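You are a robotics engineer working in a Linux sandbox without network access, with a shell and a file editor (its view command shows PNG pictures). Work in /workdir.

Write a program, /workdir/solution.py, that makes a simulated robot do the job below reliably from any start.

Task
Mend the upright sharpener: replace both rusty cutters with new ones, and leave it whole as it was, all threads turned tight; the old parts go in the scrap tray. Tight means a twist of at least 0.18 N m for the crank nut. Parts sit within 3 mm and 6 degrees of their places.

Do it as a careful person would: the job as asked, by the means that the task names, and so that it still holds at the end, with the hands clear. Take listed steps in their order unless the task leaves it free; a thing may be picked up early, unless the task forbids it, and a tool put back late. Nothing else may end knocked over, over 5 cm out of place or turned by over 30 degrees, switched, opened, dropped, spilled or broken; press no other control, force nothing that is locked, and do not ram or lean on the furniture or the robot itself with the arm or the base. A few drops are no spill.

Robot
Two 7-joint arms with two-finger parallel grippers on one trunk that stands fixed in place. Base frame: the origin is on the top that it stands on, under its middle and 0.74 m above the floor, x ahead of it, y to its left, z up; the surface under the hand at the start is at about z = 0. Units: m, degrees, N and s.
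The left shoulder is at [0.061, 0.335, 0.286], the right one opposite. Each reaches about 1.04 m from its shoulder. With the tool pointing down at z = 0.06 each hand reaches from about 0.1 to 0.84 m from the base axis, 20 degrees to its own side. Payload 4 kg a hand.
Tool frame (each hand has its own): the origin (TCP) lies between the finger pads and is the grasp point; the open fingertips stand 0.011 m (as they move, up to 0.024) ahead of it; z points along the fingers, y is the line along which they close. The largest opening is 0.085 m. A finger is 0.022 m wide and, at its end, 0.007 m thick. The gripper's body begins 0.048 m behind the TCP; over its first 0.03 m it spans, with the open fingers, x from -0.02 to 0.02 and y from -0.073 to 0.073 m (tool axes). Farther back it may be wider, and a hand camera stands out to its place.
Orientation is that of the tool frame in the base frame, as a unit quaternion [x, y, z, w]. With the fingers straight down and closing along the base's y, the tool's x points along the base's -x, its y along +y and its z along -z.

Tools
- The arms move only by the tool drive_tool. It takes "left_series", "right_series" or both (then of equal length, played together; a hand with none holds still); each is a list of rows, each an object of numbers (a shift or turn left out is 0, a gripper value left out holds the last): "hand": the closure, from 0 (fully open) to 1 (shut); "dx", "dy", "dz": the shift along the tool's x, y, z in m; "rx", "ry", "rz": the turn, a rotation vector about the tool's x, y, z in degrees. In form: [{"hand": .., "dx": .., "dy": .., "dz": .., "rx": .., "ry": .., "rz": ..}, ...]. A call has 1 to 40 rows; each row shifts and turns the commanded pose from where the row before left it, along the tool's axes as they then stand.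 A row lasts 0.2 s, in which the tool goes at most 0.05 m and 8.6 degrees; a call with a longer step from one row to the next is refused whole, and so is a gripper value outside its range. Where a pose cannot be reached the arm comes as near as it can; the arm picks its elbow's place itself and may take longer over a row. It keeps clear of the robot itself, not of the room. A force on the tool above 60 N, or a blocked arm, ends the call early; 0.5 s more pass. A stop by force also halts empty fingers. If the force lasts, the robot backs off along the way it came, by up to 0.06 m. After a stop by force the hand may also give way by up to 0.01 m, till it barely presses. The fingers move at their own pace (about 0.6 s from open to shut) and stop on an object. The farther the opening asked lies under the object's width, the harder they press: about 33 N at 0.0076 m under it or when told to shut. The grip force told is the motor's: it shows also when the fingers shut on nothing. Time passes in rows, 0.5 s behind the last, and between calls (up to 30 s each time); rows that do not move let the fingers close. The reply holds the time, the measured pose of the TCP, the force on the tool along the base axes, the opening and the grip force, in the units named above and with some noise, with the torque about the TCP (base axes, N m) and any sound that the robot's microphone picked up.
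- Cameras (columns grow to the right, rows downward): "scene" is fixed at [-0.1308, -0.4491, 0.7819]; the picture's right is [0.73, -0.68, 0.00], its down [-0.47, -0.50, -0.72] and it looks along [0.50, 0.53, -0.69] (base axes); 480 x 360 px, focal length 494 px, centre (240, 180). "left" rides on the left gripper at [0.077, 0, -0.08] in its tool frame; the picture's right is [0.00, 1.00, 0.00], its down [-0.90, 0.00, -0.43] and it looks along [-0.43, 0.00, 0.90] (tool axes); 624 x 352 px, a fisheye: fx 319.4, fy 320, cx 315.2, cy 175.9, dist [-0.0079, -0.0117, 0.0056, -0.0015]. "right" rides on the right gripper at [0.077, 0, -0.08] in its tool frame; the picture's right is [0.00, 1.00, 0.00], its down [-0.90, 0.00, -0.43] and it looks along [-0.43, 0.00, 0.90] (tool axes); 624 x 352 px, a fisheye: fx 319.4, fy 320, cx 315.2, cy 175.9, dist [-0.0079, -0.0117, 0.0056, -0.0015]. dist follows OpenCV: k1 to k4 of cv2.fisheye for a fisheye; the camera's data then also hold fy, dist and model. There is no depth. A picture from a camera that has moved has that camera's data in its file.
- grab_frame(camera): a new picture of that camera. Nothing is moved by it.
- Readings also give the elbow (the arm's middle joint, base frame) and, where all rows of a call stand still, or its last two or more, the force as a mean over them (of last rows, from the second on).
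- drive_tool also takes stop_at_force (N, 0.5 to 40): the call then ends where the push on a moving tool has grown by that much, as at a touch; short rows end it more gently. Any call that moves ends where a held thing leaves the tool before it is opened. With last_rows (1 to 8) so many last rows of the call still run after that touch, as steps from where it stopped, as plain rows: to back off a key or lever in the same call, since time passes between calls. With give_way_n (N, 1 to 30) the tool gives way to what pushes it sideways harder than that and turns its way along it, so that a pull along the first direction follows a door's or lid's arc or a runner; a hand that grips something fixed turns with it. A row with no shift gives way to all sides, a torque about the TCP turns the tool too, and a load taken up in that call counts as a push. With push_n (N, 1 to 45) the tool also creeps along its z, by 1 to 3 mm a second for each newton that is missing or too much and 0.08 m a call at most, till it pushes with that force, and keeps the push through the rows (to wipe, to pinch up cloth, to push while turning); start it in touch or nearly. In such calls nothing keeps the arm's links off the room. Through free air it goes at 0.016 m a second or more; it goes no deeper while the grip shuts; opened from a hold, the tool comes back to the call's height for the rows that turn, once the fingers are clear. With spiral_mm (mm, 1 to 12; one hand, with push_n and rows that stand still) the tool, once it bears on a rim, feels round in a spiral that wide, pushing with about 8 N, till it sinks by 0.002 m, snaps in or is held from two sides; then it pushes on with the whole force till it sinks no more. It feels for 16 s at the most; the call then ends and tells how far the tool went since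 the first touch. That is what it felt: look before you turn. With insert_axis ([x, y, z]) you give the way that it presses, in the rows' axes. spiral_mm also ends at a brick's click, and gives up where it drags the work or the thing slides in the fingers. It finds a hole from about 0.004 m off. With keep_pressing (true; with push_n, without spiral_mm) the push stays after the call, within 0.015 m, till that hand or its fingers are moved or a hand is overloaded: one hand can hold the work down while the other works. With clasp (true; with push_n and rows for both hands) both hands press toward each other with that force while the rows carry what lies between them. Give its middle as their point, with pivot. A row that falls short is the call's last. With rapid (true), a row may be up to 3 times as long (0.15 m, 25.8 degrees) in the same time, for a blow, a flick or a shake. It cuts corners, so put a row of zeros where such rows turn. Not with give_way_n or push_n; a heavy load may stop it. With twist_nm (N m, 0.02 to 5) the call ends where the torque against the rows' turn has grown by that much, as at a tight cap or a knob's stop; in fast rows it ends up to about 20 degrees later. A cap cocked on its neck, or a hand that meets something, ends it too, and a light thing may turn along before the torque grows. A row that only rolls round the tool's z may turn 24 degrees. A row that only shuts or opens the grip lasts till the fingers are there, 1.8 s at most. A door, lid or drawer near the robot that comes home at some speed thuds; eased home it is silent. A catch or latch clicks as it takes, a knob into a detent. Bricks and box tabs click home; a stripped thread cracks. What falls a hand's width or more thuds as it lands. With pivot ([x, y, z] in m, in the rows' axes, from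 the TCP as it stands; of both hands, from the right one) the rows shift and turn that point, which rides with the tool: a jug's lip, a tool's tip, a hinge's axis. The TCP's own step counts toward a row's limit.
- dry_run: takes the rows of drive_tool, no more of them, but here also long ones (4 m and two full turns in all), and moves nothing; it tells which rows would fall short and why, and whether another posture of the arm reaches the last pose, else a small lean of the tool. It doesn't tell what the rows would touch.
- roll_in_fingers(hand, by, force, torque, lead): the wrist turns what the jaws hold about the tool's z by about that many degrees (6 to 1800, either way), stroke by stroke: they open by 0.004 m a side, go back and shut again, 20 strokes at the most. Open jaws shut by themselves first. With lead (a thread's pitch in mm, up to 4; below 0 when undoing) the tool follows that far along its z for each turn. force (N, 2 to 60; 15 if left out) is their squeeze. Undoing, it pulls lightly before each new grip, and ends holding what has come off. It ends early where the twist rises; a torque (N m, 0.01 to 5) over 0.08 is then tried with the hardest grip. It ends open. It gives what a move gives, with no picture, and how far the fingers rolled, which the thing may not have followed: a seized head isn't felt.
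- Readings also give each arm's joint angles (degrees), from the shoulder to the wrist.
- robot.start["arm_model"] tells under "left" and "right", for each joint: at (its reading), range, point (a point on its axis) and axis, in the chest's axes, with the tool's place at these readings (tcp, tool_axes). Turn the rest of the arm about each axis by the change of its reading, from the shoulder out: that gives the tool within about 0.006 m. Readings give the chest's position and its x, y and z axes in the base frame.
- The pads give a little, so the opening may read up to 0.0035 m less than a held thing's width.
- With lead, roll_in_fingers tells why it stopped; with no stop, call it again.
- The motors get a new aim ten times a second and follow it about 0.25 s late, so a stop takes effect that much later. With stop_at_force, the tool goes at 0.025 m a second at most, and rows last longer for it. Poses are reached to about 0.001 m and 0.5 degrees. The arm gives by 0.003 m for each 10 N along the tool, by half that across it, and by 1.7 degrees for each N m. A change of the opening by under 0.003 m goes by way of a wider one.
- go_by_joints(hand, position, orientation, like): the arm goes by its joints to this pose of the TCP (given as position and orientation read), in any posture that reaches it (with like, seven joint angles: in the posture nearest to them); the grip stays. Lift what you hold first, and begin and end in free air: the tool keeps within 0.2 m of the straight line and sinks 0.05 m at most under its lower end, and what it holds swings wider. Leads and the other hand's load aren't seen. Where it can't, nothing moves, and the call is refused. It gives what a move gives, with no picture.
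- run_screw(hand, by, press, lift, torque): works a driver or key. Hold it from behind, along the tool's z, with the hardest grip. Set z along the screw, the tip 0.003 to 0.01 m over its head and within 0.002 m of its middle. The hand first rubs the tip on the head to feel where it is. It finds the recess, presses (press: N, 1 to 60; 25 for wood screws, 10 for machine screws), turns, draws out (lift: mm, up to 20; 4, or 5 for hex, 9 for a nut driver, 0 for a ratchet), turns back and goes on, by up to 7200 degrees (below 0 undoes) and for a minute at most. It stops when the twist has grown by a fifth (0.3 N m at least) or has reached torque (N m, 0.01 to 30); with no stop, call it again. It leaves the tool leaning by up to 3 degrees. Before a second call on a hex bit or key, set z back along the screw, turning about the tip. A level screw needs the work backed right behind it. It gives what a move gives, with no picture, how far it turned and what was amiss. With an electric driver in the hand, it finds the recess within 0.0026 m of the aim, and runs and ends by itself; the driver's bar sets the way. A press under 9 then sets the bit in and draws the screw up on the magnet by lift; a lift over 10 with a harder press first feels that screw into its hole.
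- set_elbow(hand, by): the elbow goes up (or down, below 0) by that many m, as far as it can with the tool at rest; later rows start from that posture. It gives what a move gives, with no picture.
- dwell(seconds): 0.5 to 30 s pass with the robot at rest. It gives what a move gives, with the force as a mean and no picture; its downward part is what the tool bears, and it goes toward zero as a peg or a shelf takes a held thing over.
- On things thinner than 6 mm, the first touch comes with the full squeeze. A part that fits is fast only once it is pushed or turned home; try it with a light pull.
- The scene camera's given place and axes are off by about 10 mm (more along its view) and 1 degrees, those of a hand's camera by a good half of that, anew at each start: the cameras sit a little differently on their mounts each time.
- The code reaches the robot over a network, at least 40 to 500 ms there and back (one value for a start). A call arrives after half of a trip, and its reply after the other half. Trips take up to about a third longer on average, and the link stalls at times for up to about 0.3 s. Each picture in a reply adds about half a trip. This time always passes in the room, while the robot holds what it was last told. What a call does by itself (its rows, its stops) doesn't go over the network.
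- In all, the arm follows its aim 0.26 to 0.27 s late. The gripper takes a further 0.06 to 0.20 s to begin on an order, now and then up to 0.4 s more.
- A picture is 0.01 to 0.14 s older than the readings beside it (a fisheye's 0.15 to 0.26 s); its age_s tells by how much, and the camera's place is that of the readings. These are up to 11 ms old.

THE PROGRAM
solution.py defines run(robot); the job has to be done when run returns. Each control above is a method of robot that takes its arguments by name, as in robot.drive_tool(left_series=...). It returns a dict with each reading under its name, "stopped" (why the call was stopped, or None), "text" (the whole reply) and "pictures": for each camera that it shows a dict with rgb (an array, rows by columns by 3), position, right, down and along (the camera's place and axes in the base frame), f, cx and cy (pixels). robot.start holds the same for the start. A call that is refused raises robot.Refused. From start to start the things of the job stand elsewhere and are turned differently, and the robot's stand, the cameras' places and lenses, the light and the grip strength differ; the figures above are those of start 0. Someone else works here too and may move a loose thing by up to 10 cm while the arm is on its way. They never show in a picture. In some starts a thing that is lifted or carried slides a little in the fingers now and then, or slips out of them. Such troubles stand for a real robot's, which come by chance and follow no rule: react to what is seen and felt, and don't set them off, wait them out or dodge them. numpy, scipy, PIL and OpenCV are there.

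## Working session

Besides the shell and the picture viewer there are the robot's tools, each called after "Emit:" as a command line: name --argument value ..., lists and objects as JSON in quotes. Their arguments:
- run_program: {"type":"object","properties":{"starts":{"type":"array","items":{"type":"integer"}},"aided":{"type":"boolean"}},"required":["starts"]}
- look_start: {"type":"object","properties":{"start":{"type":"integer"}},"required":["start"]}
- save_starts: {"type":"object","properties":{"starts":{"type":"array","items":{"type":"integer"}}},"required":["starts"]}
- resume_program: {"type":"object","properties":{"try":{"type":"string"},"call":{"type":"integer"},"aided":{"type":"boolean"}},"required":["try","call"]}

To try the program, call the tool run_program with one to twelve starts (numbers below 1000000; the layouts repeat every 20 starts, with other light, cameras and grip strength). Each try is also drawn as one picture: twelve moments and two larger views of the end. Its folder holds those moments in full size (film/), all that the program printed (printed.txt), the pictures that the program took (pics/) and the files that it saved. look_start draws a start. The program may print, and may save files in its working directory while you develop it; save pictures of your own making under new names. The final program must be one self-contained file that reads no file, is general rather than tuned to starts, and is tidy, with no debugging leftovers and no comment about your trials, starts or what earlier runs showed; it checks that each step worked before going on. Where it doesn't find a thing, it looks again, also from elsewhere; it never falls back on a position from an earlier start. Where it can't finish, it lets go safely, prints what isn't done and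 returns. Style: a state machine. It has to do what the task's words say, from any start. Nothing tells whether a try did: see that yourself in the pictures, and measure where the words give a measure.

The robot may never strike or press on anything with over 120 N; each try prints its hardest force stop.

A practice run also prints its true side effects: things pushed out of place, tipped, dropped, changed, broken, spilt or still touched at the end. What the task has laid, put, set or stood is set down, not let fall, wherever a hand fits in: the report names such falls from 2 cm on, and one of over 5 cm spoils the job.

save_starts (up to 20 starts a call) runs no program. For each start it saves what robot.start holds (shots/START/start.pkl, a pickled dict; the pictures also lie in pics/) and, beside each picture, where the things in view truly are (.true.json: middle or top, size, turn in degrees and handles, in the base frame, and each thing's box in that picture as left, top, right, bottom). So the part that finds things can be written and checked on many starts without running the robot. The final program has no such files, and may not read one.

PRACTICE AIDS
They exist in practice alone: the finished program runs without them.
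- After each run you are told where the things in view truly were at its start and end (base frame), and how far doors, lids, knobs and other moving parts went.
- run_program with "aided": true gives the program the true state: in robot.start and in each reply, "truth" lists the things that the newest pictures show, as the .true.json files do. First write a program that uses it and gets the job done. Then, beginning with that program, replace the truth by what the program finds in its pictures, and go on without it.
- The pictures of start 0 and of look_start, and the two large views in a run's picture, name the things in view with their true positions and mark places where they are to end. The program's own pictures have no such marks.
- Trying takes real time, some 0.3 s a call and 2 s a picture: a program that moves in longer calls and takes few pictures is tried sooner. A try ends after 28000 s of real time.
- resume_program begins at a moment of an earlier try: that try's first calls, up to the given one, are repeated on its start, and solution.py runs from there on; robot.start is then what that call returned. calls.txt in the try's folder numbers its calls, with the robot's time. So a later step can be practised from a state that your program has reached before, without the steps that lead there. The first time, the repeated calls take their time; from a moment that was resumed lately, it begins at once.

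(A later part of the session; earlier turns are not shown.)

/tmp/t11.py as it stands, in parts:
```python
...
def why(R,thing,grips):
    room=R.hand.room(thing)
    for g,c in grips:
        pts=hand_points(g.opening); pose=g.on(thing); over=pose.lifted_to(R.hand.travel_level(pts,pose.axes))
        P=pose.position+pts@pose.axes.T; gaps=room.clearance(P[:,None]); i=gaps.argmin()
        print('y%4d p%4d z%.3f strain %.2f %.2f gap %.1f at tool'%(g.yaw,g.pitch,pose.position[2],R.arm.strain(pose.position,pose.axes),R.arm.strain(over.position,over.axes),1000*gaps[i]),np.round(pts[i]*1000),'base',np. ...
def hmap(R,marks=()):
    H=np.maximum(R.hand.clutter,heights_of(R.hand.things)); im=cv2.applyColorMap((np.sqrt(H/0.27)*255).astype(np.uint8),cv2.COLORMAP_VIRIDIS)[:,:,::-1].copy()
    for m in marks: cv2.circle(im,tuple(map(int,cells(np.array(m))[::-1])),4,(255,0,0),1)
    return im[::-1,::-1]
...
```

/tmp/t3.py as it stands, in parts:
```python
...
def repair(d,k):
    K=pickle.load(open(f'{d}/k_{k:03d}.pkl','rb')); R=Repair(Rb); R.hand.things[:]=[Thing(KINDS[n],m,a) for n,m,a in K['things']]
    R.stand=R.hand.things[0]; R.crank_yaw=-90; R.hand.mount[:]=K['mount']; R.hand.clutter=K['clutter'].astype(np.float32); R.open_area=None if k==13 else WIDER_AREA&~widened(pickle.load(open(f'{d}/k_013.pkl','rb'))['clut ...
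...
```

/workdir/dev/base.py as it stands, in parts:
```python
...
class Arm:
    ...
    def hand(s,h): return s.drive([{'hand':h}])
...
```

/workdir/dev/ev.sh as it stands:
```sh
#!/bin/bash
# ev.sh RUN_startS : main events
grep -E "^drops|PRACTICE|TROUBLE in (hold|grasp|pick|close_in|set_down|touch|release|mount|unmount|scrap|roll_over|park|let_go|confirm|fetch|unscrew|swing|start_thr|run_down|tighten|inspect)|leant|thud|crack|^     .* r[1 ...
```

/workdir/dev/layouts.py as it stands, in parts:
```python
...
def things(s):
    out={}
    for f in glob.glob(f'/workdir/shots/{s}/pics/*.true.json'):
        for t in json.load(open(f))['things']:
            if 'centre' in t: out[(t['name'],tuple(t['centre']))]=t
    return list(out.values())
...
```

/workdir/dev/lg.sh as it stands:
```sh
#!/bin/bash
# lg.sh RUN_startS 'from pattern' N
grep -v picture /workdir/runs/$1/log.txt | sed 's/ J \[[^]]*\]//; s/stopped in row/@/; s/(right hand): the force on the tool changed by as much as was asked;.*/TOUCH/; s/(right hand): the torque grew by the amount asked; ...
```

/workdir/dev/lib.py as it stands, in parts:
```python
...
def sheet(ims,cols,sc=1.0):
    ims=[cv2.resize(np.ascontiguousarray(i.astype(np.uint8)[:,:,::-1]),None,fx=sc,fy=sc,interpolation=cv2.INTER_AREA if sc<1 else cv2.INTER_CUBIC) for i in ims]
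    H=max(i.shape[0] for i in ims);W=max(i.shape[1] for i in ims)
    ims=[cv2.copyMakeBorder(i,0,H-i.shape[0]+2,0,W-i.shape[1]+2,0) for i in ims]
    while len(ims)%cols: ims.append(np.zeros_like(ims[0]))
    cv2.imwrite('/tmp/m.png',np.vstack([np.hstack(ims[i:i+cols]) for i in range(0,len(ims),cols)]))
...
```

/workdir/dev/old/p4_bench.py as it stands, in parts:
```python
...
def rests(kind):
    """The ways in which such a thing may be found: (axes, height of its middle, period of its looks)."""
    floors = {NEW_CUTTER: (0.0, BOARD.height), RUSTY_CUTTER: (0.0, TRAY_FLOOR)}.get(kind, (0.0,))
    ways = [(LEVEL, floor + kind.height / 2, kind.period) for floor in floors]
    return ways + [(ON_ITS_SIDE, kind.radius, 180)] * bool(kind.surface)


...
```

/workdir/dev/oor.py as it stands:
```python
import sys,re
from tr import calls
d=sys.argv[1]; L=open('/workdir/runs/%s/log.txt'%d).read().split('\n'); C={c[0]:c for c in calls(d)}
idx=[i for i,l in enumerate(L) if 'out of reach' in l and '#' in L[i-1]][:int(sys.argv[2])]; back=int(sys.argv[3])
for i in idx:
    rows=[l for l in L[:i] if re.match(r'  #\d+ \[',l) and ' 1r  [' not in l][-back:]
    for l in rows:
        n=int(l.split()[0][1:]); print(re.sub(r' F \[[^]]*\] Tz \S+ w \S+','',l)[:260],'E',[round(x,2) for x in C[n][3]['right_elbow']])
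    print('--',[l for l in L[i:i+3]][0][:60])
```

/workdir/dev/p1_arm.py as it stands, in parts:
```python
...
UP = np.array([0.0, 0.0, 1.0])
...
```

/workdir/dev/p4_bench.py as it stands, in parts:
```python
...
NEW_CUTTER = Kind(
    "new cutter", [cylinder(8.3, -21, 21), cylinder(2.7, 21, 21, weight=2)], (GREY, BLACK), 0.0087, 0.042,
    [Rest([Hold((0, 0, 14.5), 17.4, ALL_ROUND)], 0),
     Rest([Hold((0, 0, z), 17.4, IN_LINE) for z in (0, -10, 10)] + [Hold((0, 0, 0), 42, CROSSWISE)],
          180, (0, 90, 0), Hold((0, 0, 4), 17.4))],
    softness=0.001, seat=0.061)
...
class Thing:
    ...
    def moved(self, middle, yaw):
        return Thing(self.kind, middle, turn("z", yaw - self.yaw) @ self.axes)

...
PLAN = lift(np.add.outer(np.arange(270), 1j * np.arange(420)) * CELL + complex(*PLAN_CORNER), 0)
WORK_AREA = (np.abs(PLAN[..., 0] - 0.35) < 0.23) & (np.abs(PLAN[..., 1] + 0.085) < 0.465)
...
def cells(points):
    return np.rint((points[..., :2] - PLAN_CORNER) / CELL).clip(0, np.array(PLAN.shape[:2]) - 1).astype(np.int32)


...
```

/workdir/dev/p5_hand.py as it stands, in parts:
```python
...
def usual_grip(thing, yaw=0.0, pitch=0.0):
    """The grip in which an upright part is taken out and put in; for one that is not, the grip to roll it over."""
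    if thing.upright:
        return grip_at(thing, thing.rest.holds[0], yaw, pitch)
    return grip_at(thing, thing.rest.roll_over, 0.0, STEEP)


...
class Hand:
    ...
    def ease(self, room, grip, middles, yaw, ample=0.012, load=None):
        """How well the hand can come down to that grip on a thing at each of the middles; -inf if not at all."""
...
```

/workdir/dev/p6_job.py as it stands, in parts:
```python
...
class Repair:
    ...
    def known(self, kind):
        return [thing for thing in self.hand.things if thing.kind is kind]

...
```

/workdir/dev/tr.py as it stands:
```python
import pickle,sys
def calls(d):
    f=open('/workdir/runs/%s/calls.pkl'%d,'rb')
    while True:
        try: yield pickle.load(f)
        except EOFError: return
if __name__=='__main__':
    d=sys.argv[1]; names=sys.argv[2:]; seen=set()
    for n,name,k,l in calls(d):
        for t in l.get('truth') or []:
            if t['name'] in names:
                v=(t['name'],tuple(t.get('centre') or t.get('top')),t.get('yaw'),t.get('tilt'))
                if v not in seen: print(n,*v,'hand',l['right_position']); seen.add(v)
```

```bash
cd /workdir/dev; for s in 17 9 8 14; do echo "=== $s"; ./ev.sh 024_start$s | cut -c1-170 | head -70; done
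```

```text
=== 17
drops at carries {np.int64(0), np.int64(9)}
 new cutter [0.2705 0.0262 0.0083] y11 r1 0.54
> set_down crank nut [ 0.408 -0.048 0.0075] y-90
PRACTICE DROP crank nut row 4 of 11
 #94 [288] 11r [0.407, -0.0472, 0.1734] y-89.8 p-0.1 F [-0.7, 0.6, -0.2] Tz -0.02 w 0.0433 heard: thud
! TROUBLE in set_down the crank nut slipped from the fingers
 new cutter [0.2707 0.0262 0.0083] y12 r1 0.54 
 new cutter [0.2695 0.0259 0.0083] y12 r1 0.54 
> unmount crank [ 0.3306 -0.1697 0.109 ] y-90
> set_down crank [ 0.408 -0.048 0.007] y-90
> unmount bell housing [ 0.3306 -0.1697 0.068 ] y-90
> set_down bell housing [0.504 0.024 0.034] y-90
> unmount rusty cutter [ 0.3306 -0.1872 0.061 ] y-90
> set_down rusty cutter [ 0.1968 -0.1704 0.025 ] y45
> unmount rusty cutter [ 0.3305 -0.1522 0.061 ] y-90
> set_down rusty cutter [ 0.2314 -0.1396 0.025 ] y-150
> pick new cutter [0.3415 0.03 0.021 ] y0
> roll_over new cutter [0.2695 0.0259 0.0083] y12 L
 slant -1 0.43
 slant 1 0.33
> set_down new cutter [ 0.36 -0.3 0.0083] y-105 L
> roll_over new cutter [ 0.3606 -0.3034 0.0083] y-103 L
 slant -1 0.37
 slant 1 -0.08
! TROUBLE in roll_over the hand did not get through (out of reach)
 new cutter [ 0.363 -0.3011 0.0083] y-106 r1 0.51
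> roll_over new cutter [ 0.363 -0.3011 0.0083] y-106 L
 slant -1 0.48
 slant 1 -0.01
! TROUBLE in roll_over the hand did not get through (out of reach)
=== 9
drops at carries {np.int64(1), np.int64(5)}
 new cutter [0.1742 0.0035 0.0096] y90 r1 0.45
> set_down crank nut [0.276 0.072 0.0075] y-90
> unmount crank [ 0.2799 -0.0696 0.109 ] y-90
> set_down crank [0.348 0.132 0.007] y-90
PRACTICE DROP crank row 4 of 7
 #106 [325] 7r [0.3478, 0.1321, 0.176] y-89.4 p0.2 F [0.0, -0.3, 0.9] Tz 0.02 w 0.0351 heard: thud
! TROUBLE in set_down the crank slipped from the fingers
 new cutter [0.1745 0.0032 0.0096] y89 r1 0.51 
 crank [0.4431 0.293 0.0102] y-162 r3 0.21
 new cutter [0.1743 0.0032 0.0096] y89 r1 0.49 
 crank [0.444 0.2901 0.0102] y-165 r3 0.20
=== 8
drops at carries {np.int64(10), np.int64(4)}
> set_down crank nut [ 0.384 -0.012 0.0075] y-90
> unmount crank [ 0.3294 -0.1705 0.109 ] y-90
> set_down crank [ 0.168 -0.024 0.007] y-90
> unmount bell housing [ 0.3294 -0.1705 0.068 ] y-90
> set_down bell housing [0.492 0.024 0.034] y-90
> unmount rusty cutter [ 0.3294 -0.188 0.061 ] y-90
> set_down rusty cutter [ 0.2931 -0.4605 0.025 ] y-90
> unmount rusty cutter [ 0.3294 -0.153 0.061 ] y-90
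PRACTICE DROP rusty cutter row 4 of 13
 #165 [453] 13r [0.282, -0.3988, 0.201] y-180.0 p-21.9 F [0.2, 0.4, -0.6] Tz 0.0 w 0.0297 heard: thud
! TROUBLE in scrap the rusty cutter slipped from the fingers
> pick rusty cutter [ 0.3101 -0.2571 0.021 ] y0
! TROUBLE in scrap there is no room for the rusty cutter
> set_down rusty cutter [0.156 0.06 0.021] y-90
> pick rusty cutter [0.1564 0.0609 0.021 ] y-90
> set_down rusty cutter [ 0.2937 -0.4121 0.025 ] y90
> pick new cutter [ 0.3397 -0.2741 0.021 ] y0
> pick new cutter [0.318 0.096 0.021] y0
> pick bell housing [0.4932 0.024 0.034 ] y-90
> pick crank [ 0.1685 -0.0219 0.007 ] y-89
PRACTICE DROP crank row 4 of 7
! TROUBLE in mount the crank slipped from the fingers
 crank [ 0.1757 -0.156 0.0114] y-63 r2 0.31
 crank [ 0.1767 -0.1557 0.0114] y-62 r2 0.30
> roll_over crank [ 0.1767 -0.1557 0.0114] y-62 L
> set_down crank [ 0.204 -0.144 0.0114] y-45 L
> roll_over crank [ 0.2049 -0.1432 0.0114] y-46 L
! TROUBLE in roll_over the hand did not get through (out of reach)
 crank [ 0.2034 -0.1432 0.0114] y-46 r2 0.32
 crank [ 0.2045 -0.1432 0.0114] y-45 r2 0.44
> roll_over crank [ 0.2045 -0.1432 0.0114] y-45 L
! TROUBLE in roll_over the hand did not get through (out of reach)
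 crank [ 0.2036 -0.1432 0.0114] y-46 r2 0.34
> roll_over crank [ 0.2036 -0.1432 0.0114] y-46 L
! TROUBLE in roll_over the hand did not get through (out of reach)
 crank [ 0.2037 -0.1431 0.0114] y-46 r2 0.32
 crank [ 0.2045 -0.1434 0.0114] y-45 r2 0.44
> roll_over crank [ 0.2045 -0.1434 0.0114] y-45 L
! TROUBLE in roll_over the hand did not get through (out of reach)
=== 14
drops at carries {np.int64(2), np.int64(4)}
 new cutter [0.296 0.0623 0.0083] y96 r1 0.58
> set_down crank nut [0.204 0.024 0.0075] y-90
> unmount crank [ 0.3294 -0.0197 0.109 ] y-90
> set_down crank [ 0.396 -0.18 0.007] y-90
> unmount bell housing [ 0.3294 -0.0197 0.068 ] y-90
> set_down bell housing [0.144 0.12 0.034] y-90
PRACTICE DROP bell housing row 4 of 7
 #119 [318] 7r [0.1434, 0.1201, 0.2096] y-89.4 p0.0 F [0.6, -1.0, 0.7] Tz 0.04 w 0.0772 heard: thud
! TROUBLE in set_down the bell housing slipped from the fingers
 new cutter [0.2959 0.0632 0.0083] y95 r1 0.58 
 new cutter [0.296 0.0619 0.0083] y95 r1 0.60 
> unmount rusty cutter [ 0.3294 -0.0372 0.061 ] y-90
> set_down rusty cutter [ 0.2944 -0.3014 0.025 ] y-45
> unmount rusty cutter [ 0.3294 -0.0022 0.061 ] y-90
PRACTICE DROP rusty cutter row 6 of 13
 #213 [494] 13r [0.2673, -0.2378, 0.1983] y-180.0 p-22.1 F [-0.4, -0.6, 0.3] Tz 0.02 w 0.0292 heard: thud
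! TROUBLE in scrap the rusty cutter slipped from the fingers
 new cutter [0.2959 0.0639 0.0083] y96 r1 0.58 
 rusty cutter [ 0.3555 -0.2563 0.0083] y139 r1 0.65
 new cutter [0.2959 0.0639 0.0083] y96 r1 0.58 
 rusty cutter [ 0.3555 -0.2563 0.0083] y139 r1 0.86
> pick rusty cutter [ 0.3555 -0.2563 0.0083] y139 L
> set_down rusty cutter [ 0.2549 -0.2315 0.0123] y-180 L
> pick new cutter [0.356 0.1807 0.021 ] y0
> roll_over new cutter [0.2959 0.0639 0.0083] y96 L
 slant -1 0.32
 slant 1 -0.11
> set_down new cutter [ 0.504 -0.276 0.0083] y-90 L
> roll_over new cutter [ 0.505 -0.2807 0.0083] y-92 L
 slant -1 0.47
 slant 1 -0.07
> set_down new cutter [ 0.504 -0.276 0.0083] y-90 L
> roll_over new cutter [ 0.5045 -0.2681 0.0083] y-94 L
 slant -1 0.63
 slant 1 0.05
> set_down new cutter [ 0.504 -0.276 0.0083] y-90 L
> roll_over new cutter [ 0.504 -0.2695 0.0083] y-94 L
 slant -1 0.52
 slant 1 -0.04
> set_down new cutter [ 0.504 -0.276 0.0083] y-90 L
> roll_over new cutter [ 0.504 -0.2765 0.0083] y-93 L
 slant -1 0.55
 slant 1 -0.03
> set_down new cutter [ 0.504 -0.276 0.0083] y-90 L
> roll_over new cutter [ 0.5047 -0.2765 0.0083] y-94 L
 slant -1 0.51
 slant 1 -0.08
> set_down new cutter [ 0.504 -0.276 0.0083] y-90 L
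! TROUBLE in fetch no good grip on the new cutter was found
 rusty cutter [ 0.2553 -0.2324 0.0123] y-180 r1 0.81 
 new cutter [ 0.5042 -0.274 0.0083] y-90 r1 0.45
> roll_over new cutter [ 0.5042 -0.274 0.0083] y-90 L
 slant -1 0.59
 slant 1 0.01
> set_down new cutter [ 0.216 -0.084 0.0083] y-45 L
> roll_over new cutter [ 0.217 -0.0835 0.0083] y-46 L
 slant -1 0.34
 slant 1 -0.03
> set_down new cutter [ 0.432 -0.312 0.021] y-90
> pick new cutter [ 0.432 -0.312 0.021] y-90
> pick bell housing [0.1796 0.096 0.034 ] y0
> pick crank [ 0.3969 -0.1813 0.007 ] y-80
> pick crank nut [0.2037 0.0252 0.0075] y-90
 rusty cutter [ 0.2553 -0.2322 0.0123] y-180 r1 0.82
```

```bash
cd /workdir/dev; grep -l dry_run *.py old/* 2>/dev/null; python3 oor.py 024_start8 1 45 | cut -c1-190
```

```text
c2.py
e1.py
  #360 [834]  2r {'stop_at_force': 4.0} [0.4938, 0.0241, 0.0599] y-104.8 p0.2 J [34, 49, -9, 80, 8, 52, 30]   E [0.33, -0.16, 0.57]
  #362 [837]  1r {'stop_at_force': 15.0} [0.4945, 0.0244, 0.081] y-104.8 p0.2 J [34, 47, -9, 79, 8, 54, 30]   E [0.32, -0.16, 0.57]
  #363 [839]  4r  [0.4923, 0.0217, 0.2104] y-105.2 p-0.2 J [34, 39, -10, 70, 7, 72, 31]   E [0.28, -0.19, 0.62]
  #364 [842]  8r  [0.3297, -0.1688, 0.2066] y-105.2 p-0.2 J [20, 9, -12, 118, 3, 54, 41]   E [0.12, -0.31, 0.7]
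  #365 [843]  1r {'stop_at_force': 6.0} [0.3296, -0.1687, 0.201] y-105.2 p-0.2 J [20, 9, -12, 118, 3, 53, 41]   E [0.13, -0.31, 0.71]
  #366 [848]  3r {'stop_at_force': 5.0} [0.3303, -0.1698, 0.0961] y-105.2 p-0.2 J [24, 22, -8, 128, 7, 31, 37]   E [0.21, -0.27, 0.68]
  #367 [849]  9r {'stop_at_force': 3.0} [0.3303, -0.1697, 0.0939] y-105.2 p-0.2 J [24, 22, -8, 128, 7, 30, 37] stopped in row 4 (right hand): the force on the tool changed by as much as was 
  #369 [853]  1r {'stop_at_force': 6.0} [0.3296, -0.169, 0.1344] y-105.2 p-0.1 J [23, 17, -10, 125, 5, 39, 39]   E [0.17, -0.29, 0.69]
  #371 [857]  7r  [0.1647, -0.0257, 0.1624] y-89.0 p-0.1 J [52, 16, -23, 121, 8, 46, 11]   E [0.13, -0.25, 0.69]
  #374 [863]  3r {'stop_at_force': 6.0} [0.1678, -0.0231, 0.0664] y-89.1 p-0.1 J [58, 28, -17, 127, 18, 26, 3]   E [0.17, -0.17, 0.66]
  #377 [867]  2r {'stop_at_force': 4.0} [0.1677, -0.0225, 0.0236] y-89.6 p0.0 J [62, 35, -11, 129, 21, 18, -1]   E [0.18, -0.12, 0.63]
  #379 [870]  1r {'stop_at_force': 15.0} [0.1675, -0.0211, 0.0451] y-89.6 p0.1 J [60, 32, -14, 128, 20, 22, 0]   E [0.17, -0.14, 0.64]
  #380 [872]  4r  [0.1672, -0.0226, 0.1728] y-89.6 p0.1 J [50, 15, -25, 119, 8, 48, 11]   E [0.13, -0.25, 0.69]
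  #381 [874]  7r  [0.3291, -0.1678, 0.1761] y-90.0 p0.1 J [18, 12, -15, 121, 4, 48, 55]   E [0.14, -0.31, 0.7]
  #384 [878]  1r {'stop_at_force': 20.0} [0.3303, -0.1692, 0.1816] y-90.1 p0.2 J [17, 12, -15, 120, 4, 49, 55]   E [0.14, -0.31, 0.7]
  #385 [880]  7r  [0.44, -0.3553, 0.2807] y-50.1 p0.1 J [-37, 16, -42, 97, 11, 71, 122]   E [0.15, -0.4, 0.69]
  #388 [886]  16r  [0.4383, -0.2792, 0.2823] y-170.2 p-0.1 J [-10, 13, -22, 97, 5, 71, -3]   E [0.15, -0.35, 0.7]
  #391 [890]  7r  [0.3995, -0.0564, 0.2583] y-180.3 p-0.1 J [20, 22, -27, 90, 11, 70, -49]   E [0.21, -0.28, 0.68]
  #394 [894]  8r  [0.3807, 0.1788, 0.26] y-180.3 p-0.1 J [48, 46, -25, 50, 17, 87, -67]   E [0.26, -0.11, 0.58]
  #397 [897]  6r  [0.2881, 0.2123, 0.261] y-139.9 p-0.1 J [54, 45, -32, 54, 22, 86, -40]   E [0.24, -0.1, 0.59]
  #400 [903]  19r  [0.2987, 0.1427, 0.25] y-0.0 p15.2 J [29, 55, -71, 62, 35, 93, 94]   E [0.36, -0.17, 0.53]
  #403 [907]  6r  [0.3388, -0.0452, 0.2488] y-9.9 p14.9 J [-5, 46, -80, 90, 31, 84, 93]   E [0.36, -0.36, 0.58]
  #406 [913]  14r  [0.3585, -0.259, 0.2398] y-60.2 p20.1 J [-58, 40, -87, 109, 21, 70, 84]   E [0.19, -0.56, 0.61]
  #409 [916]  5r  [0.3305, -0.1702, 0.1745] y-38.6 p0.0 J [-24, 31, -76, 120, 36, 57, 70]   E [0.25, -0.42, 0.65]
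  #412 [921]  11r  [0.3284, -0.172, 0.1765] y-118.7 p-0.1 J [-12, 18, -53, 120, 20, 50, 9]   E [0.18, -0.37, 0.69]
  #415 [926]  11r  [0.3293, -0.1709, 0.1765] y-198.8 p0.1 J [4, 14, -32, 121, 10, 48, -60]   E [0.16, -0.33, 0.7]
  #418 [931]  11r  [0.3306, -0.1718, 0.1755] y81.4 p-0.1 J [15, 12, -18, 121, 5, 47, -134]   E [0.15, -0.31, 0.7]
  #421 [939]  30r  [0.3645, -0.2125, 0.1725] y-50.1 p15.0 J [-38, 37, -70, 113, 24, 58, 88]   E [0.25, -0.49, 0.62]
  #424 [971]  6r  [0.1764, -0.155, 0.1782] y-12.7 p21.7 J [-26, 36, -86, 128, 19, 57, 95]   E [0.27, -0.45, 0.63]
  #427 [976]  13r  [0.1759, -0.1564, 0.1746] y-92.8 p-21.9 J [-62, -32, -103, 122, -16, 67, 56]   E [-0.06, -0.14, 0.64]
  #430 [981]  11r  [0.1754, -0.156, 0.1771] y-172.6 p-21.9 J [-84, -40, -90, 125, -36, 84, 23]   E [0.02, -0.06, 0.61]
  #433 [1012]  4r  [0.1508, -0.164, 0.1728] y-152.4 p-22.0 J [-75, -38, -92, 126, -32, 80, 31]   E [-0.02, -0.08, 0.61]
  #436 [1019]  3r {'stop_at_force': 6.0} [0.1514, -0.1671, 0.0694] y-152.3 p-22.0 J [-88, -50, -108, 133, -47, 67, 44]   E [0.03, -0.01, 0.55]
  #439 [1022]  1r {'stop_at_force': 6.0} [0.1525, -0.1645, 0.0685] y-152.3 p-22.0 J [-88, -50, -108, 133, -48, 67, 44]   E [0.04, -0.0, 0.55]
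  #440 [1024]  2r {'stop_at_force': 4.0} [0.1533, -0.1632, 0.0291] y-152.9 p-21.9 J [-91, -55, -114, 134, -55, 64, 48]   E [0.06, 0.02, 0.52]
  #442 [1027]  1r {'stop_at_force': 15.0} [0.1523, -0.1627, 0.0492] y-152.9 p-21.8 J [-89, -53, -111, 134, -52, 65, 46]   E [0.04, 0.01, 0.54]
  #443 [1031]  4r  [0.1566, -0.1628, 0.1776] y-152.3 p-21.9 J [-76, -37, -92, 125, -31, 80, 31]   E [-0.01, -0.08, 0.62]
  #444 [1033]  4r  [0.1864, -0.1568, 0.1782] y-135.2 p-22.1 J [-78, -38, -99, 119, -27, 78, 40]   E [-0.01, -0.08, 0.62]
  #445 [1039]  4r {'stop_at_force': 5.0} [0.1859, -0.1595, 0.0373] y-135.2 p-22.1 J [-91, -53, -117, 128, -47, 60, 53]   E [0.05, 0.01, 0.53]
  #446 [1041]  12r {'stop_at_force': 3.0} [0.1842, -0.1571, 0.0293] y-135.2 p-22.1 J [-91, -54, -118, 128, -48, 59, 54] stopped in row 6 (right hand): the force on the tool changed by as muc
  #448 [1045]  1r {'stop_at_force': 6.0} [0.1827, -0.155, 0.0697] y-135.2 p-22.0 J [-88, -49, -113, 127, -42, 64, 49]   E [0.03, -0.01, 0.56]
  #451 [1048]  3r  [0.1845, -0.1572, 0.177] y-134.9 p-21.8 J [-78, -37, -99, 120, -27, 78, 40]   E [-0.01, -0.08, 0.62]
  #452 [1050]  2r  [0.1851, -0.1597, 0.1765] y-135.4 p-22.1 J [-78, -37, -99, 120, -27, 78, 40]   E [-0.0, -0.08, 0.62]
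  #455 [1056]  3r {'stop_at_force': 6.0} [0.1857, -0.1587, 0.0689] y-135.4 p-22.1 J [-88, -49, -112, 127, -42, 64, 50]   E [0.04, -0.01, 0.56]
  #458 [1060]  3r  [0.1853, -0.1612, 0.1731] y-135.4 p-21.8 J [-78, -37, -100, 120, -27, 77, 40]   E [-0.0, -0.08, 0.62]
--   #459 [1062]  18r  [0.185, -0.1583, 0.1735] y-89.5 p17.2 F 
```

View /workdir/start0/pics/000_scene.png

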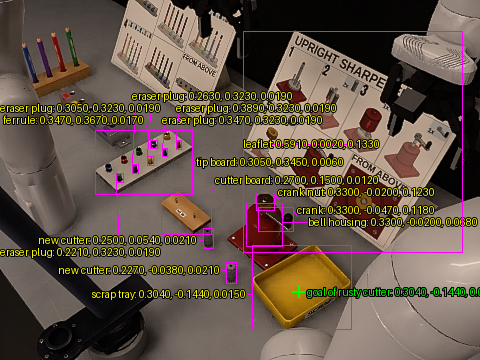

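```bash
cd /workdir/dev; cat /tmp/t11.py /tmp/t12.py /tmp/t16.py; sed -n 1,30p /tmp/t3.py; ls ../runs/024_start14/k_* ../runs/024_start8/k_*; grep -n "picture\|take_stock" ../runs/024_start14/log.txt | grep -B1 "> take_stock"
```

```text
exec(open('/tmp/t3.py').read())
def why(R,thing,grips):
    room=R.hand.room(thing)
    for g,c in grips:
        pts=hand_points(g.opening); pose=g.on(thing); over=pose.lifted_to(R.hand.travel_level(pts,pose.axes))
        P=pose.position+pts@pose.axes.T; gaps=room.clearance(P[:,None]); i=gaps.argmin()
        print('y%4d p%4d z%.3f strain %.2f %.2f gap %.1f at tool'%(g.yaw,g.pitch,pose.position[2],R.arm.strain(pose.position,pose.axes),R.arm.strain(over.position,over.axes),1000*gaps[i]),np.round(pts[i]*1000),'base',np.round(P[i],3))
def hmap(R,marks=()):
    H=np.maximum(R.hand.clutter,heights_of(R.hand.things)); im=cv2.applyColorMap((np.sqrt(H/0.27)*255).astype(np.uint8),cv2.COLORMAP_VIRIDIS)[:,:,::-1].copy()
    for m in marks: cv2.circle(im,tuple(map(int,cells(np.array(m))[::-1])),4,(255,0,0),1)
    return im[::-1,::-1]
if __name__=='__main__':
    d='/workdir/runs/021_start13'; k=sorted(int(f[-7:-4]) for f in glob.glob(d+'/k_*'))[-1]; R=repair(d,k)
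    c=[t for t in R.known(NEW_CUTTER) if not t.upright][0]; c.axes=turn('z',180)@c.axes
    g=usual_grip(c); print(g); L=Load(c.moved(np.zeros(3),0),g).rolled_over(); print(L.grip,L.thing.axes,L.thing.depth,L.thing.yaw)
    pose=L.grip.at(np.array([0,0,L.thing.depth]),0); print((pose.position+hand_points(L.grip.opening)@pose.axes.T)[:,2].min(),(pose.position+L.points()@pose.axes.T)[:,2].min())
exec(open('/tmp/t11.py').read().split("if __name__")[0])
ims=[]
for d,k in (('019_start7',13),('019_start8',13),('021_start11',71)):
    d='/workdir/runs/'+d; R=repair(d,k)
    c=Thing(NEW_CUTTER,np.zeros(3),NEW_CUTTER.rests[1].axes); g=usual_grip(c)
    spots=PLAN[::4,::4][WIDER_AREA[::4,::4]]+c.depth*UP
    for room in (Room(np.zeros(PLAN.shape[:2])),R.hand.room()):
        E=np.array([R.hand.ease(room,g,spots,y,0.025) for y in range(-180,180,20)])
        im=hmap(R)[::-1,::-1].copy()
        for s,e in zip(spots,E.T):
            if np.isfinite(e).any(): cv2.circle(im,tuple(map(int,cells(s)[::-1])),1,(255,0,0) if e.max()<3 else (255,255,255),-1)
        ims.append(im[::-1,::-1]); print(np.isfinite(E).sum(axis=1))
sheet([ims[0],ims[1],ims[3],ims[5]],2,1.4)
exec(open('/tmp/t11.py').read().split("if __name__")[0])
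seen=set()
for f in sorted(glob.glob('/workdir/runs/0*/k_013.pkl'),reverse=True):
    d=f[:-10]; s=int(d.split('start')[1])
    if s in seen: continue
    seen.add(s); R=repair(d,13); H=R.hand; out=[]
    H.set_down=lambda site:(H.things.append(site),out.append('%s %.2f,%.2f'%(site.kind.name[-4:],*site.middle[:2])))
    H.look=lambda:None; V=[]; H.travel=lambda p,o=None:V.append((round(p.position[2],2),p.pitch)); R.views_of(R.stand.middle)
    for k in (NUT,CRANK,BELL):
        t=R.known(k)[0]; H.things.remove(t); H.load=Load(t.moved(np.zeros(3),0),usual_grip(t)); R.park()
    for k in (NEW_CUTTER,):
        t=Thing(k,np.zeros(3),k.rests[1].axes); H.load=Load(t,grips_for(t)[0][0]); t0=time.time(); R.park(); c=H.things.pop(); out[-1]+=' y%.0f e%.1f'%(c.yaw,H.ease(H.room(),usual_grip(c),c.middle,c.yaw)[0])
    print(s,[v for v in V if v not in ((.17,0),(.18,0),(.17,15))],len(V),'; '.join(out),'%.1f'%(time.time()-t0))
exec(open('/workdir/dev/lib.py').read())
KINDS={k.name:k for k in (NEW_CUTTER,RUSTY_CUTTER,NUT,CRANK,BELL,TRAY,BOARD,STAND)}
st=pickle.load(open('/workdir/shots/0/start.pkl','rb'))
class Rb: start=st
def repair(d,k):
    K=pickle.load(open(f'{d}/k_{k:03d}.pkl','rb')); R=Repair(Rb); R.hand.things[:]=[Thing(KINDS[n],m,a) for n,m,a in K['things']]
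    R.stand=R.hand.things[0]; R.crank_yaw=-90; R.hand.mount[:]=K['mount']; R.hand.clutter=K['clutter'].astype(np.float32); R.open_area=None if k==13 else WIDER_AREA&~widened(pickle.load(open(f'{d}/k_013.pkl','rb'))['clutter']>0.04,0.012); return R
def pics(d,a,b,m): return [load(f'{d}/v_{i:03d}.pkl',m) for i in range(a,b+1)]
def truth(d,i,name): return [t for t in pickle.load(open(f'{d}/v_{i:03d}.pkl','rb'))['truth'] if t['name']==name]
../runs/024_start14/k_013.pkl
../runs/024_start14/k_028.pkl
../runs/024_start14/k_033.pkl
../runs/024_start14/k_053.pkl
../runs/024_start14/k_058.pkl
../runs/024_start14/k_095.pkl
../runs/024_start14/k_131.pkl
../runs/024_start8/k_013.pkl
../runs/024_start8/k_036.pkl
../runs/024_start8/k_041.pkl
../runs/024_start8/k_057.pkl
../runs/024_start8/k_087.pkl
../runs/024_start8/k_090.pkl
../runs/024_start8/k_108.pkl
../runs/024_start8/k_113.pkl
../runs/024_start8/k_128.pkl
../runs/024_start8/k_143.pkl
../runs/024_start8/k_148.pkl
46:  #42 picture 13
48:> take_stock
--
223:  #161 picture 28
224:> take_stock
--
252:  #176 picture 33
253:> take_stock
--
373:  #255 picture 53
374:> take_stock
--
403:  #270 picture 58
404:> take_stock
--
736:  #462 picture 95
737:> take_stock
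--
1093:  #699 picture 131
1094:> take_stock
```

```bash
mkdir -p /workdir/dev/tests; cp /tmp/t*.py /workdir/dev/tests/ 2>/dev/null; cd /workdir/dev; cat > /tmp/t17.py <<'E'
exec(open('/tmp/t11.py').read().split("if __name__")[0])
d='/workdir/runs/024_start14'; ims=[]
for k in (13,58,95):
    R=repair(d,k); print(k,[(t.kind.name,np.round(t.middle[:2],2)) for t in R.hand.things])
    if k==58:
        R.hand.things[:]=[t for t in R.hand.things if t.kind not in (NEW_CUTTER,)]
    c=Thing(NEW_CUTTER,np.zeros(3),NEW_CUTTER.rests[1].axes); g=usual_grip(c)
    spots=PLAN[::4,::4][WORK_AREA[::4,::4]]+c.depth*UP
    room=R.hand.room(*R.known(NEW_CUTTER))
    E=np.array([R.hand.ease(room,g,spots,y,0.025) for y in range(-180,180,15)])
    im=hmap(R)[::-1,::-1].copy()
    for s,e in zip(spots,E.T):
        if np.isfinite(e).any(): cv2.circle(im,tuple(map(int,cells(s)[::-1])),1,(255,0,0) if e.max()<3 else (255,255,255),-1)
    ims.append(im[::-1,::-1]); print(np.isfinite(E).sum(axis=1))
    for m,y in (((0.504,-0.276),-90),((0.505,-0.2807),-92),((0.5045,-0.268),-94)):
        t=c.moved(np.array([*m,c.depth]),y); print(R.hand.ease(room,g,t.middle,y)); why(R,t,[(g,0)])
d='/workdir/runs/024_start8'; R=repair(d,41); ims.append(hmap(R)); print([(t.kind.name,np.round(t.middle,3),round(t.yaw)) for t in R.hand.things])
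sheet(ims,2,1.4)
E
python3 /tmp/t17.py; ./lg.sh 024_start8 '> pick rusty' 30
```

```text
13 [('sharpener', array([ 0.33, -0.02])), ('rusty cutter', array([ 0.33, -0.04])), ('rusty cutter', array([ 0.33, -0.  ])), ('bell housing', array([ 0.33, -0.02])), ('crank', array([ 0.33, -0.02])), ('crank nut', array([ 0.33, -0.02])), ('scrap tray', array([ 0.27, -0.27])), ('cutter board', array([0.27, 0.15])), ('new cutter', array([0.36, 0.18])), ('new cutter', array([0.3 , 0.06]))]
[ 14  38 102 170 190 262 320 318 250 277 273 200 241 249 302 311 260 293 306 259 193 125  71  22]
[-inf]
y   0 p  55 z0.025 strain 0.00 0.00 gap 55.3 at tool [11. 25. 22.] base [ 0.529 -0.268  0.021]
[-inf]
y   0 p  55 z0.025 strain 0.00 0.00 gap 59.8 at tool [11. 25. 22.] base [ 0.53  -0.273  0.021]
[-inf]
y   0 p  55 z0.025 strain 0.00 0.00 gap 48.3 at tool [11. 25. 22.] base [ 0.53  -0.261  0.021]
58 [('sharpener', array([ 0.33, -0.02])), ('scrap tray', array([ 0.27, -0.27])), ('cutter board', array([0.27, 0.15])), ('new cutter', array([0.36, 0.18])), ('new cutter', array([0.3 , 0.06])), ('crank nut', array([0.2 , 0.03])), ('crank', array([ 0.4 , -0.18])), ('bell housing', array([0.18, 0.1 ])), ('rusty cutter', array([ 0.29, -0.3 ])), ('rusty cutter', array([ 0.36, -0.26]))]
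[ 23  51 119 194 243 343 469 466 407 346 235 263 323 362 449 434 340 318 302 259 194 125  71  24]
[4.]
y   0 p  55 z0.025 strain 0.00 0.00 gap 56.5 at tool [11. 25. 22.] base [ 0.529 -0.268  0.021]
[-inf]
y   0 p  55 z0.025 strain 0.00 0.00 gap 61.0 at tool [11. 25. 22.] base [ 0.53  -0.273  0.021]
[-inf]
y   0 p  55 z0.025 strain 0.00 0.00 gap 49.6 at tool [11. 25. 22.] base [ 0.53  -0.261  0.021]
95 [('sharpener', array([ 0.33, -0.02])), ('new cutter', array([ 0.33, -0.04])), ('scrap tray', array([ 0.27, -0.27])), ('cutter board', array([0.27, 0.15])), ('crank nut', array([0.2 , 0.03])), ('crank', array([ 0.4 , -0.18])), ('bell housing', array([0.18, 0.1 ])), ('rusty cutter', array([ 0.29, -0.3 ])), ('rusty cutter', array([ 0.26, -0.23])), ('new cutter', array([ 0.5 , -0.27]))]
[ 11  36  95 143 132 142 112  96 114 238 210 212 260 276 361 352 260 277 293 258 193 125  70  22]
[-inf]
y   0 p  55 z0.025 strain 0.00 0.00 gap 8.6 at tool [-11.  17.  22.] base [ 0.521 -0.28   0.003]
[-inf]
y   0 p  55 z0.025 strain 0.00 0.00 gap 5.7 at tool [-11. -17.  22.] base [ 0.488 -0.284  0.003]
[-inf]
y   0 p  55 z0.025 strain 0.00 0.00 gap 5.7 at tool [-11.  17.   4.] base [ 0.52  -0.288  0.014]
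[('sharpener', array([ 0.329, -0.17 ,  0.   ]), -90), ('scrap tray', array([ 0.27 , -0.416,  0.014]), 90), ('cutter board', array([ 0.27 , -0.   ,  0.006]), 90), ('new cutter', array([ 0.34 , -0.274,  0.021]), 0), ('new cutter', array([0.318, 0.096, 0.021]), 0), ('crank nut', array([ 0.384, -0.013,  0.008]), -90), ('crank', array([ 0.169, -0.022,  0.007]), -89), ('bell housing', array([0.494, 0.025, 0.034]), -90), ('rusty cutter', array([ 0.292, -0.461,  0.025]), -90), ('rusty cutter', array([ 0.31 , -0.257,  0.021]), 0)]
> pick rusty cutter [ 0.3101 -0.2571  0.021 ] y0
> close_in rusty cutter [ 0.3101 -0.2571  0.021 ] y0
  #223 [565]  3r  [0.3074, -0.2578, 0.1711] y-44.9 p-0.2 F [-0.2, 0.7, 0.4] Tz -0.01 w 0.0348  
  #224 [566]  1r  [0.3077, -0.2583, 0.1712] y-45.0 p-0.1 F [0.5, 0.3, 0.5] Tz 0.01 w 0.0348  
  fit rusty cutter 0.78 [ 0.3101 -0.2573  0.021 ] y0.0 shift [ 0.  -0.1] err [ 0.1 -0.3] -128.0 0
  #226 [570]  3r {'saf': 6.0} [0.3093, -0.2591, 0.0899] y-45.0 p0.0 F [-0.3, 0.2, -0.2] Tz 0.01 w 0.0348  
  #227 [571]  1r  [0.3096, -0.2588, 0.0902] y-45.0 p-0.1 F [1.0, -0.2, -0.1] Tz 0.02 w 0.0348  
  fit rusty cutter 0.83 [ 0.3106 -0.2578  0.021 ] y0.0 shift [ 0.5 -0.5] err [ 0.6 -0.8] -128.0 0
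> grasp rusty cutter [ 0.3106 -0.2578  0.021 ] y0
  #229 [573]  1r {'saf': 6.0} [0.3112, -0.2588, 0.0898] y-45.0 p-0.0 F [0.7, 0.0, 0.4] Tz -0.03 w 0.0348  
  #230 [575]  1r {'saf': 4.0} [0.3121, -0.2567, 0.0519] y-44.9 p-0.0 F [0.7, -0.8, 0.9] Tz 0.03 w 0.0348  
  #231 [577]  1r  [0.3122, -0.2566, 0.0517] y-45.0 p0.0 F [0.7, -0.2, 1.0] Tz 0.03 w 0.0178  
> hold rusty cutter [ 0.3106 -0.2578  0.021 ] y0
  load Grip(position=array([ 0.0002, -0.0002,  0.0307]), yaw=-45, pitch=0, width=0.0174)
  #232 [578]  1r {'saf': 15.0} [0.3101, -0.2566, 0.0717] y-44.9 p0.0 F [-0.4, -0.1, -1.3] Tz 0.0 w 0.0178  
> scrap
! TROUBLE in scrap there is no room for the rusty cutter
! TROUBLE in scrap_cutters there is no room for the rusty cutter
> recover
> let_go
  #233 [585]  4r {'saf': 20.0} [0.3137, -0.2582, 0.2091] y-44.9 p-0.1 F [-0.3, 0.4, -0.7] Tz 0.02 w 0.0178  
> park
> set_down rusty cutter [0.156 0.06  0.021] y-90
  #234 [592]  13r  [0.154, 0.0613, 0.1994] y-135.0 p0.2 F [-0.7, 0.9, -1.0] Tz -0.02 w 0.0178  
> touch
  #235 [598]  4r {'saf': 5.0} [0.1564, 0.0602, 0.0581] y-134.9 p0.2 F [0.1, -0.2, -1.0] Tz -0.01 w 0.0178  
  #236 [600]  12r {'saf': 3.0} [0.1561, 0.06, 0.0511] y-134.9 p0.0 F [-0.7, -0.5, -0.2] Tz -0.02 w 0.0178 @ 6 TOUCH
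< touch -0.0006
> release rusty cutter [0.156 0.06  0.021] y-90
  #237 [602]  1r  [0.1562, 0.0601, 0.051] y-134.9 p0.0 F [1.1, 0.0, 0.5] Tz 0.0 w 0.0338  
```

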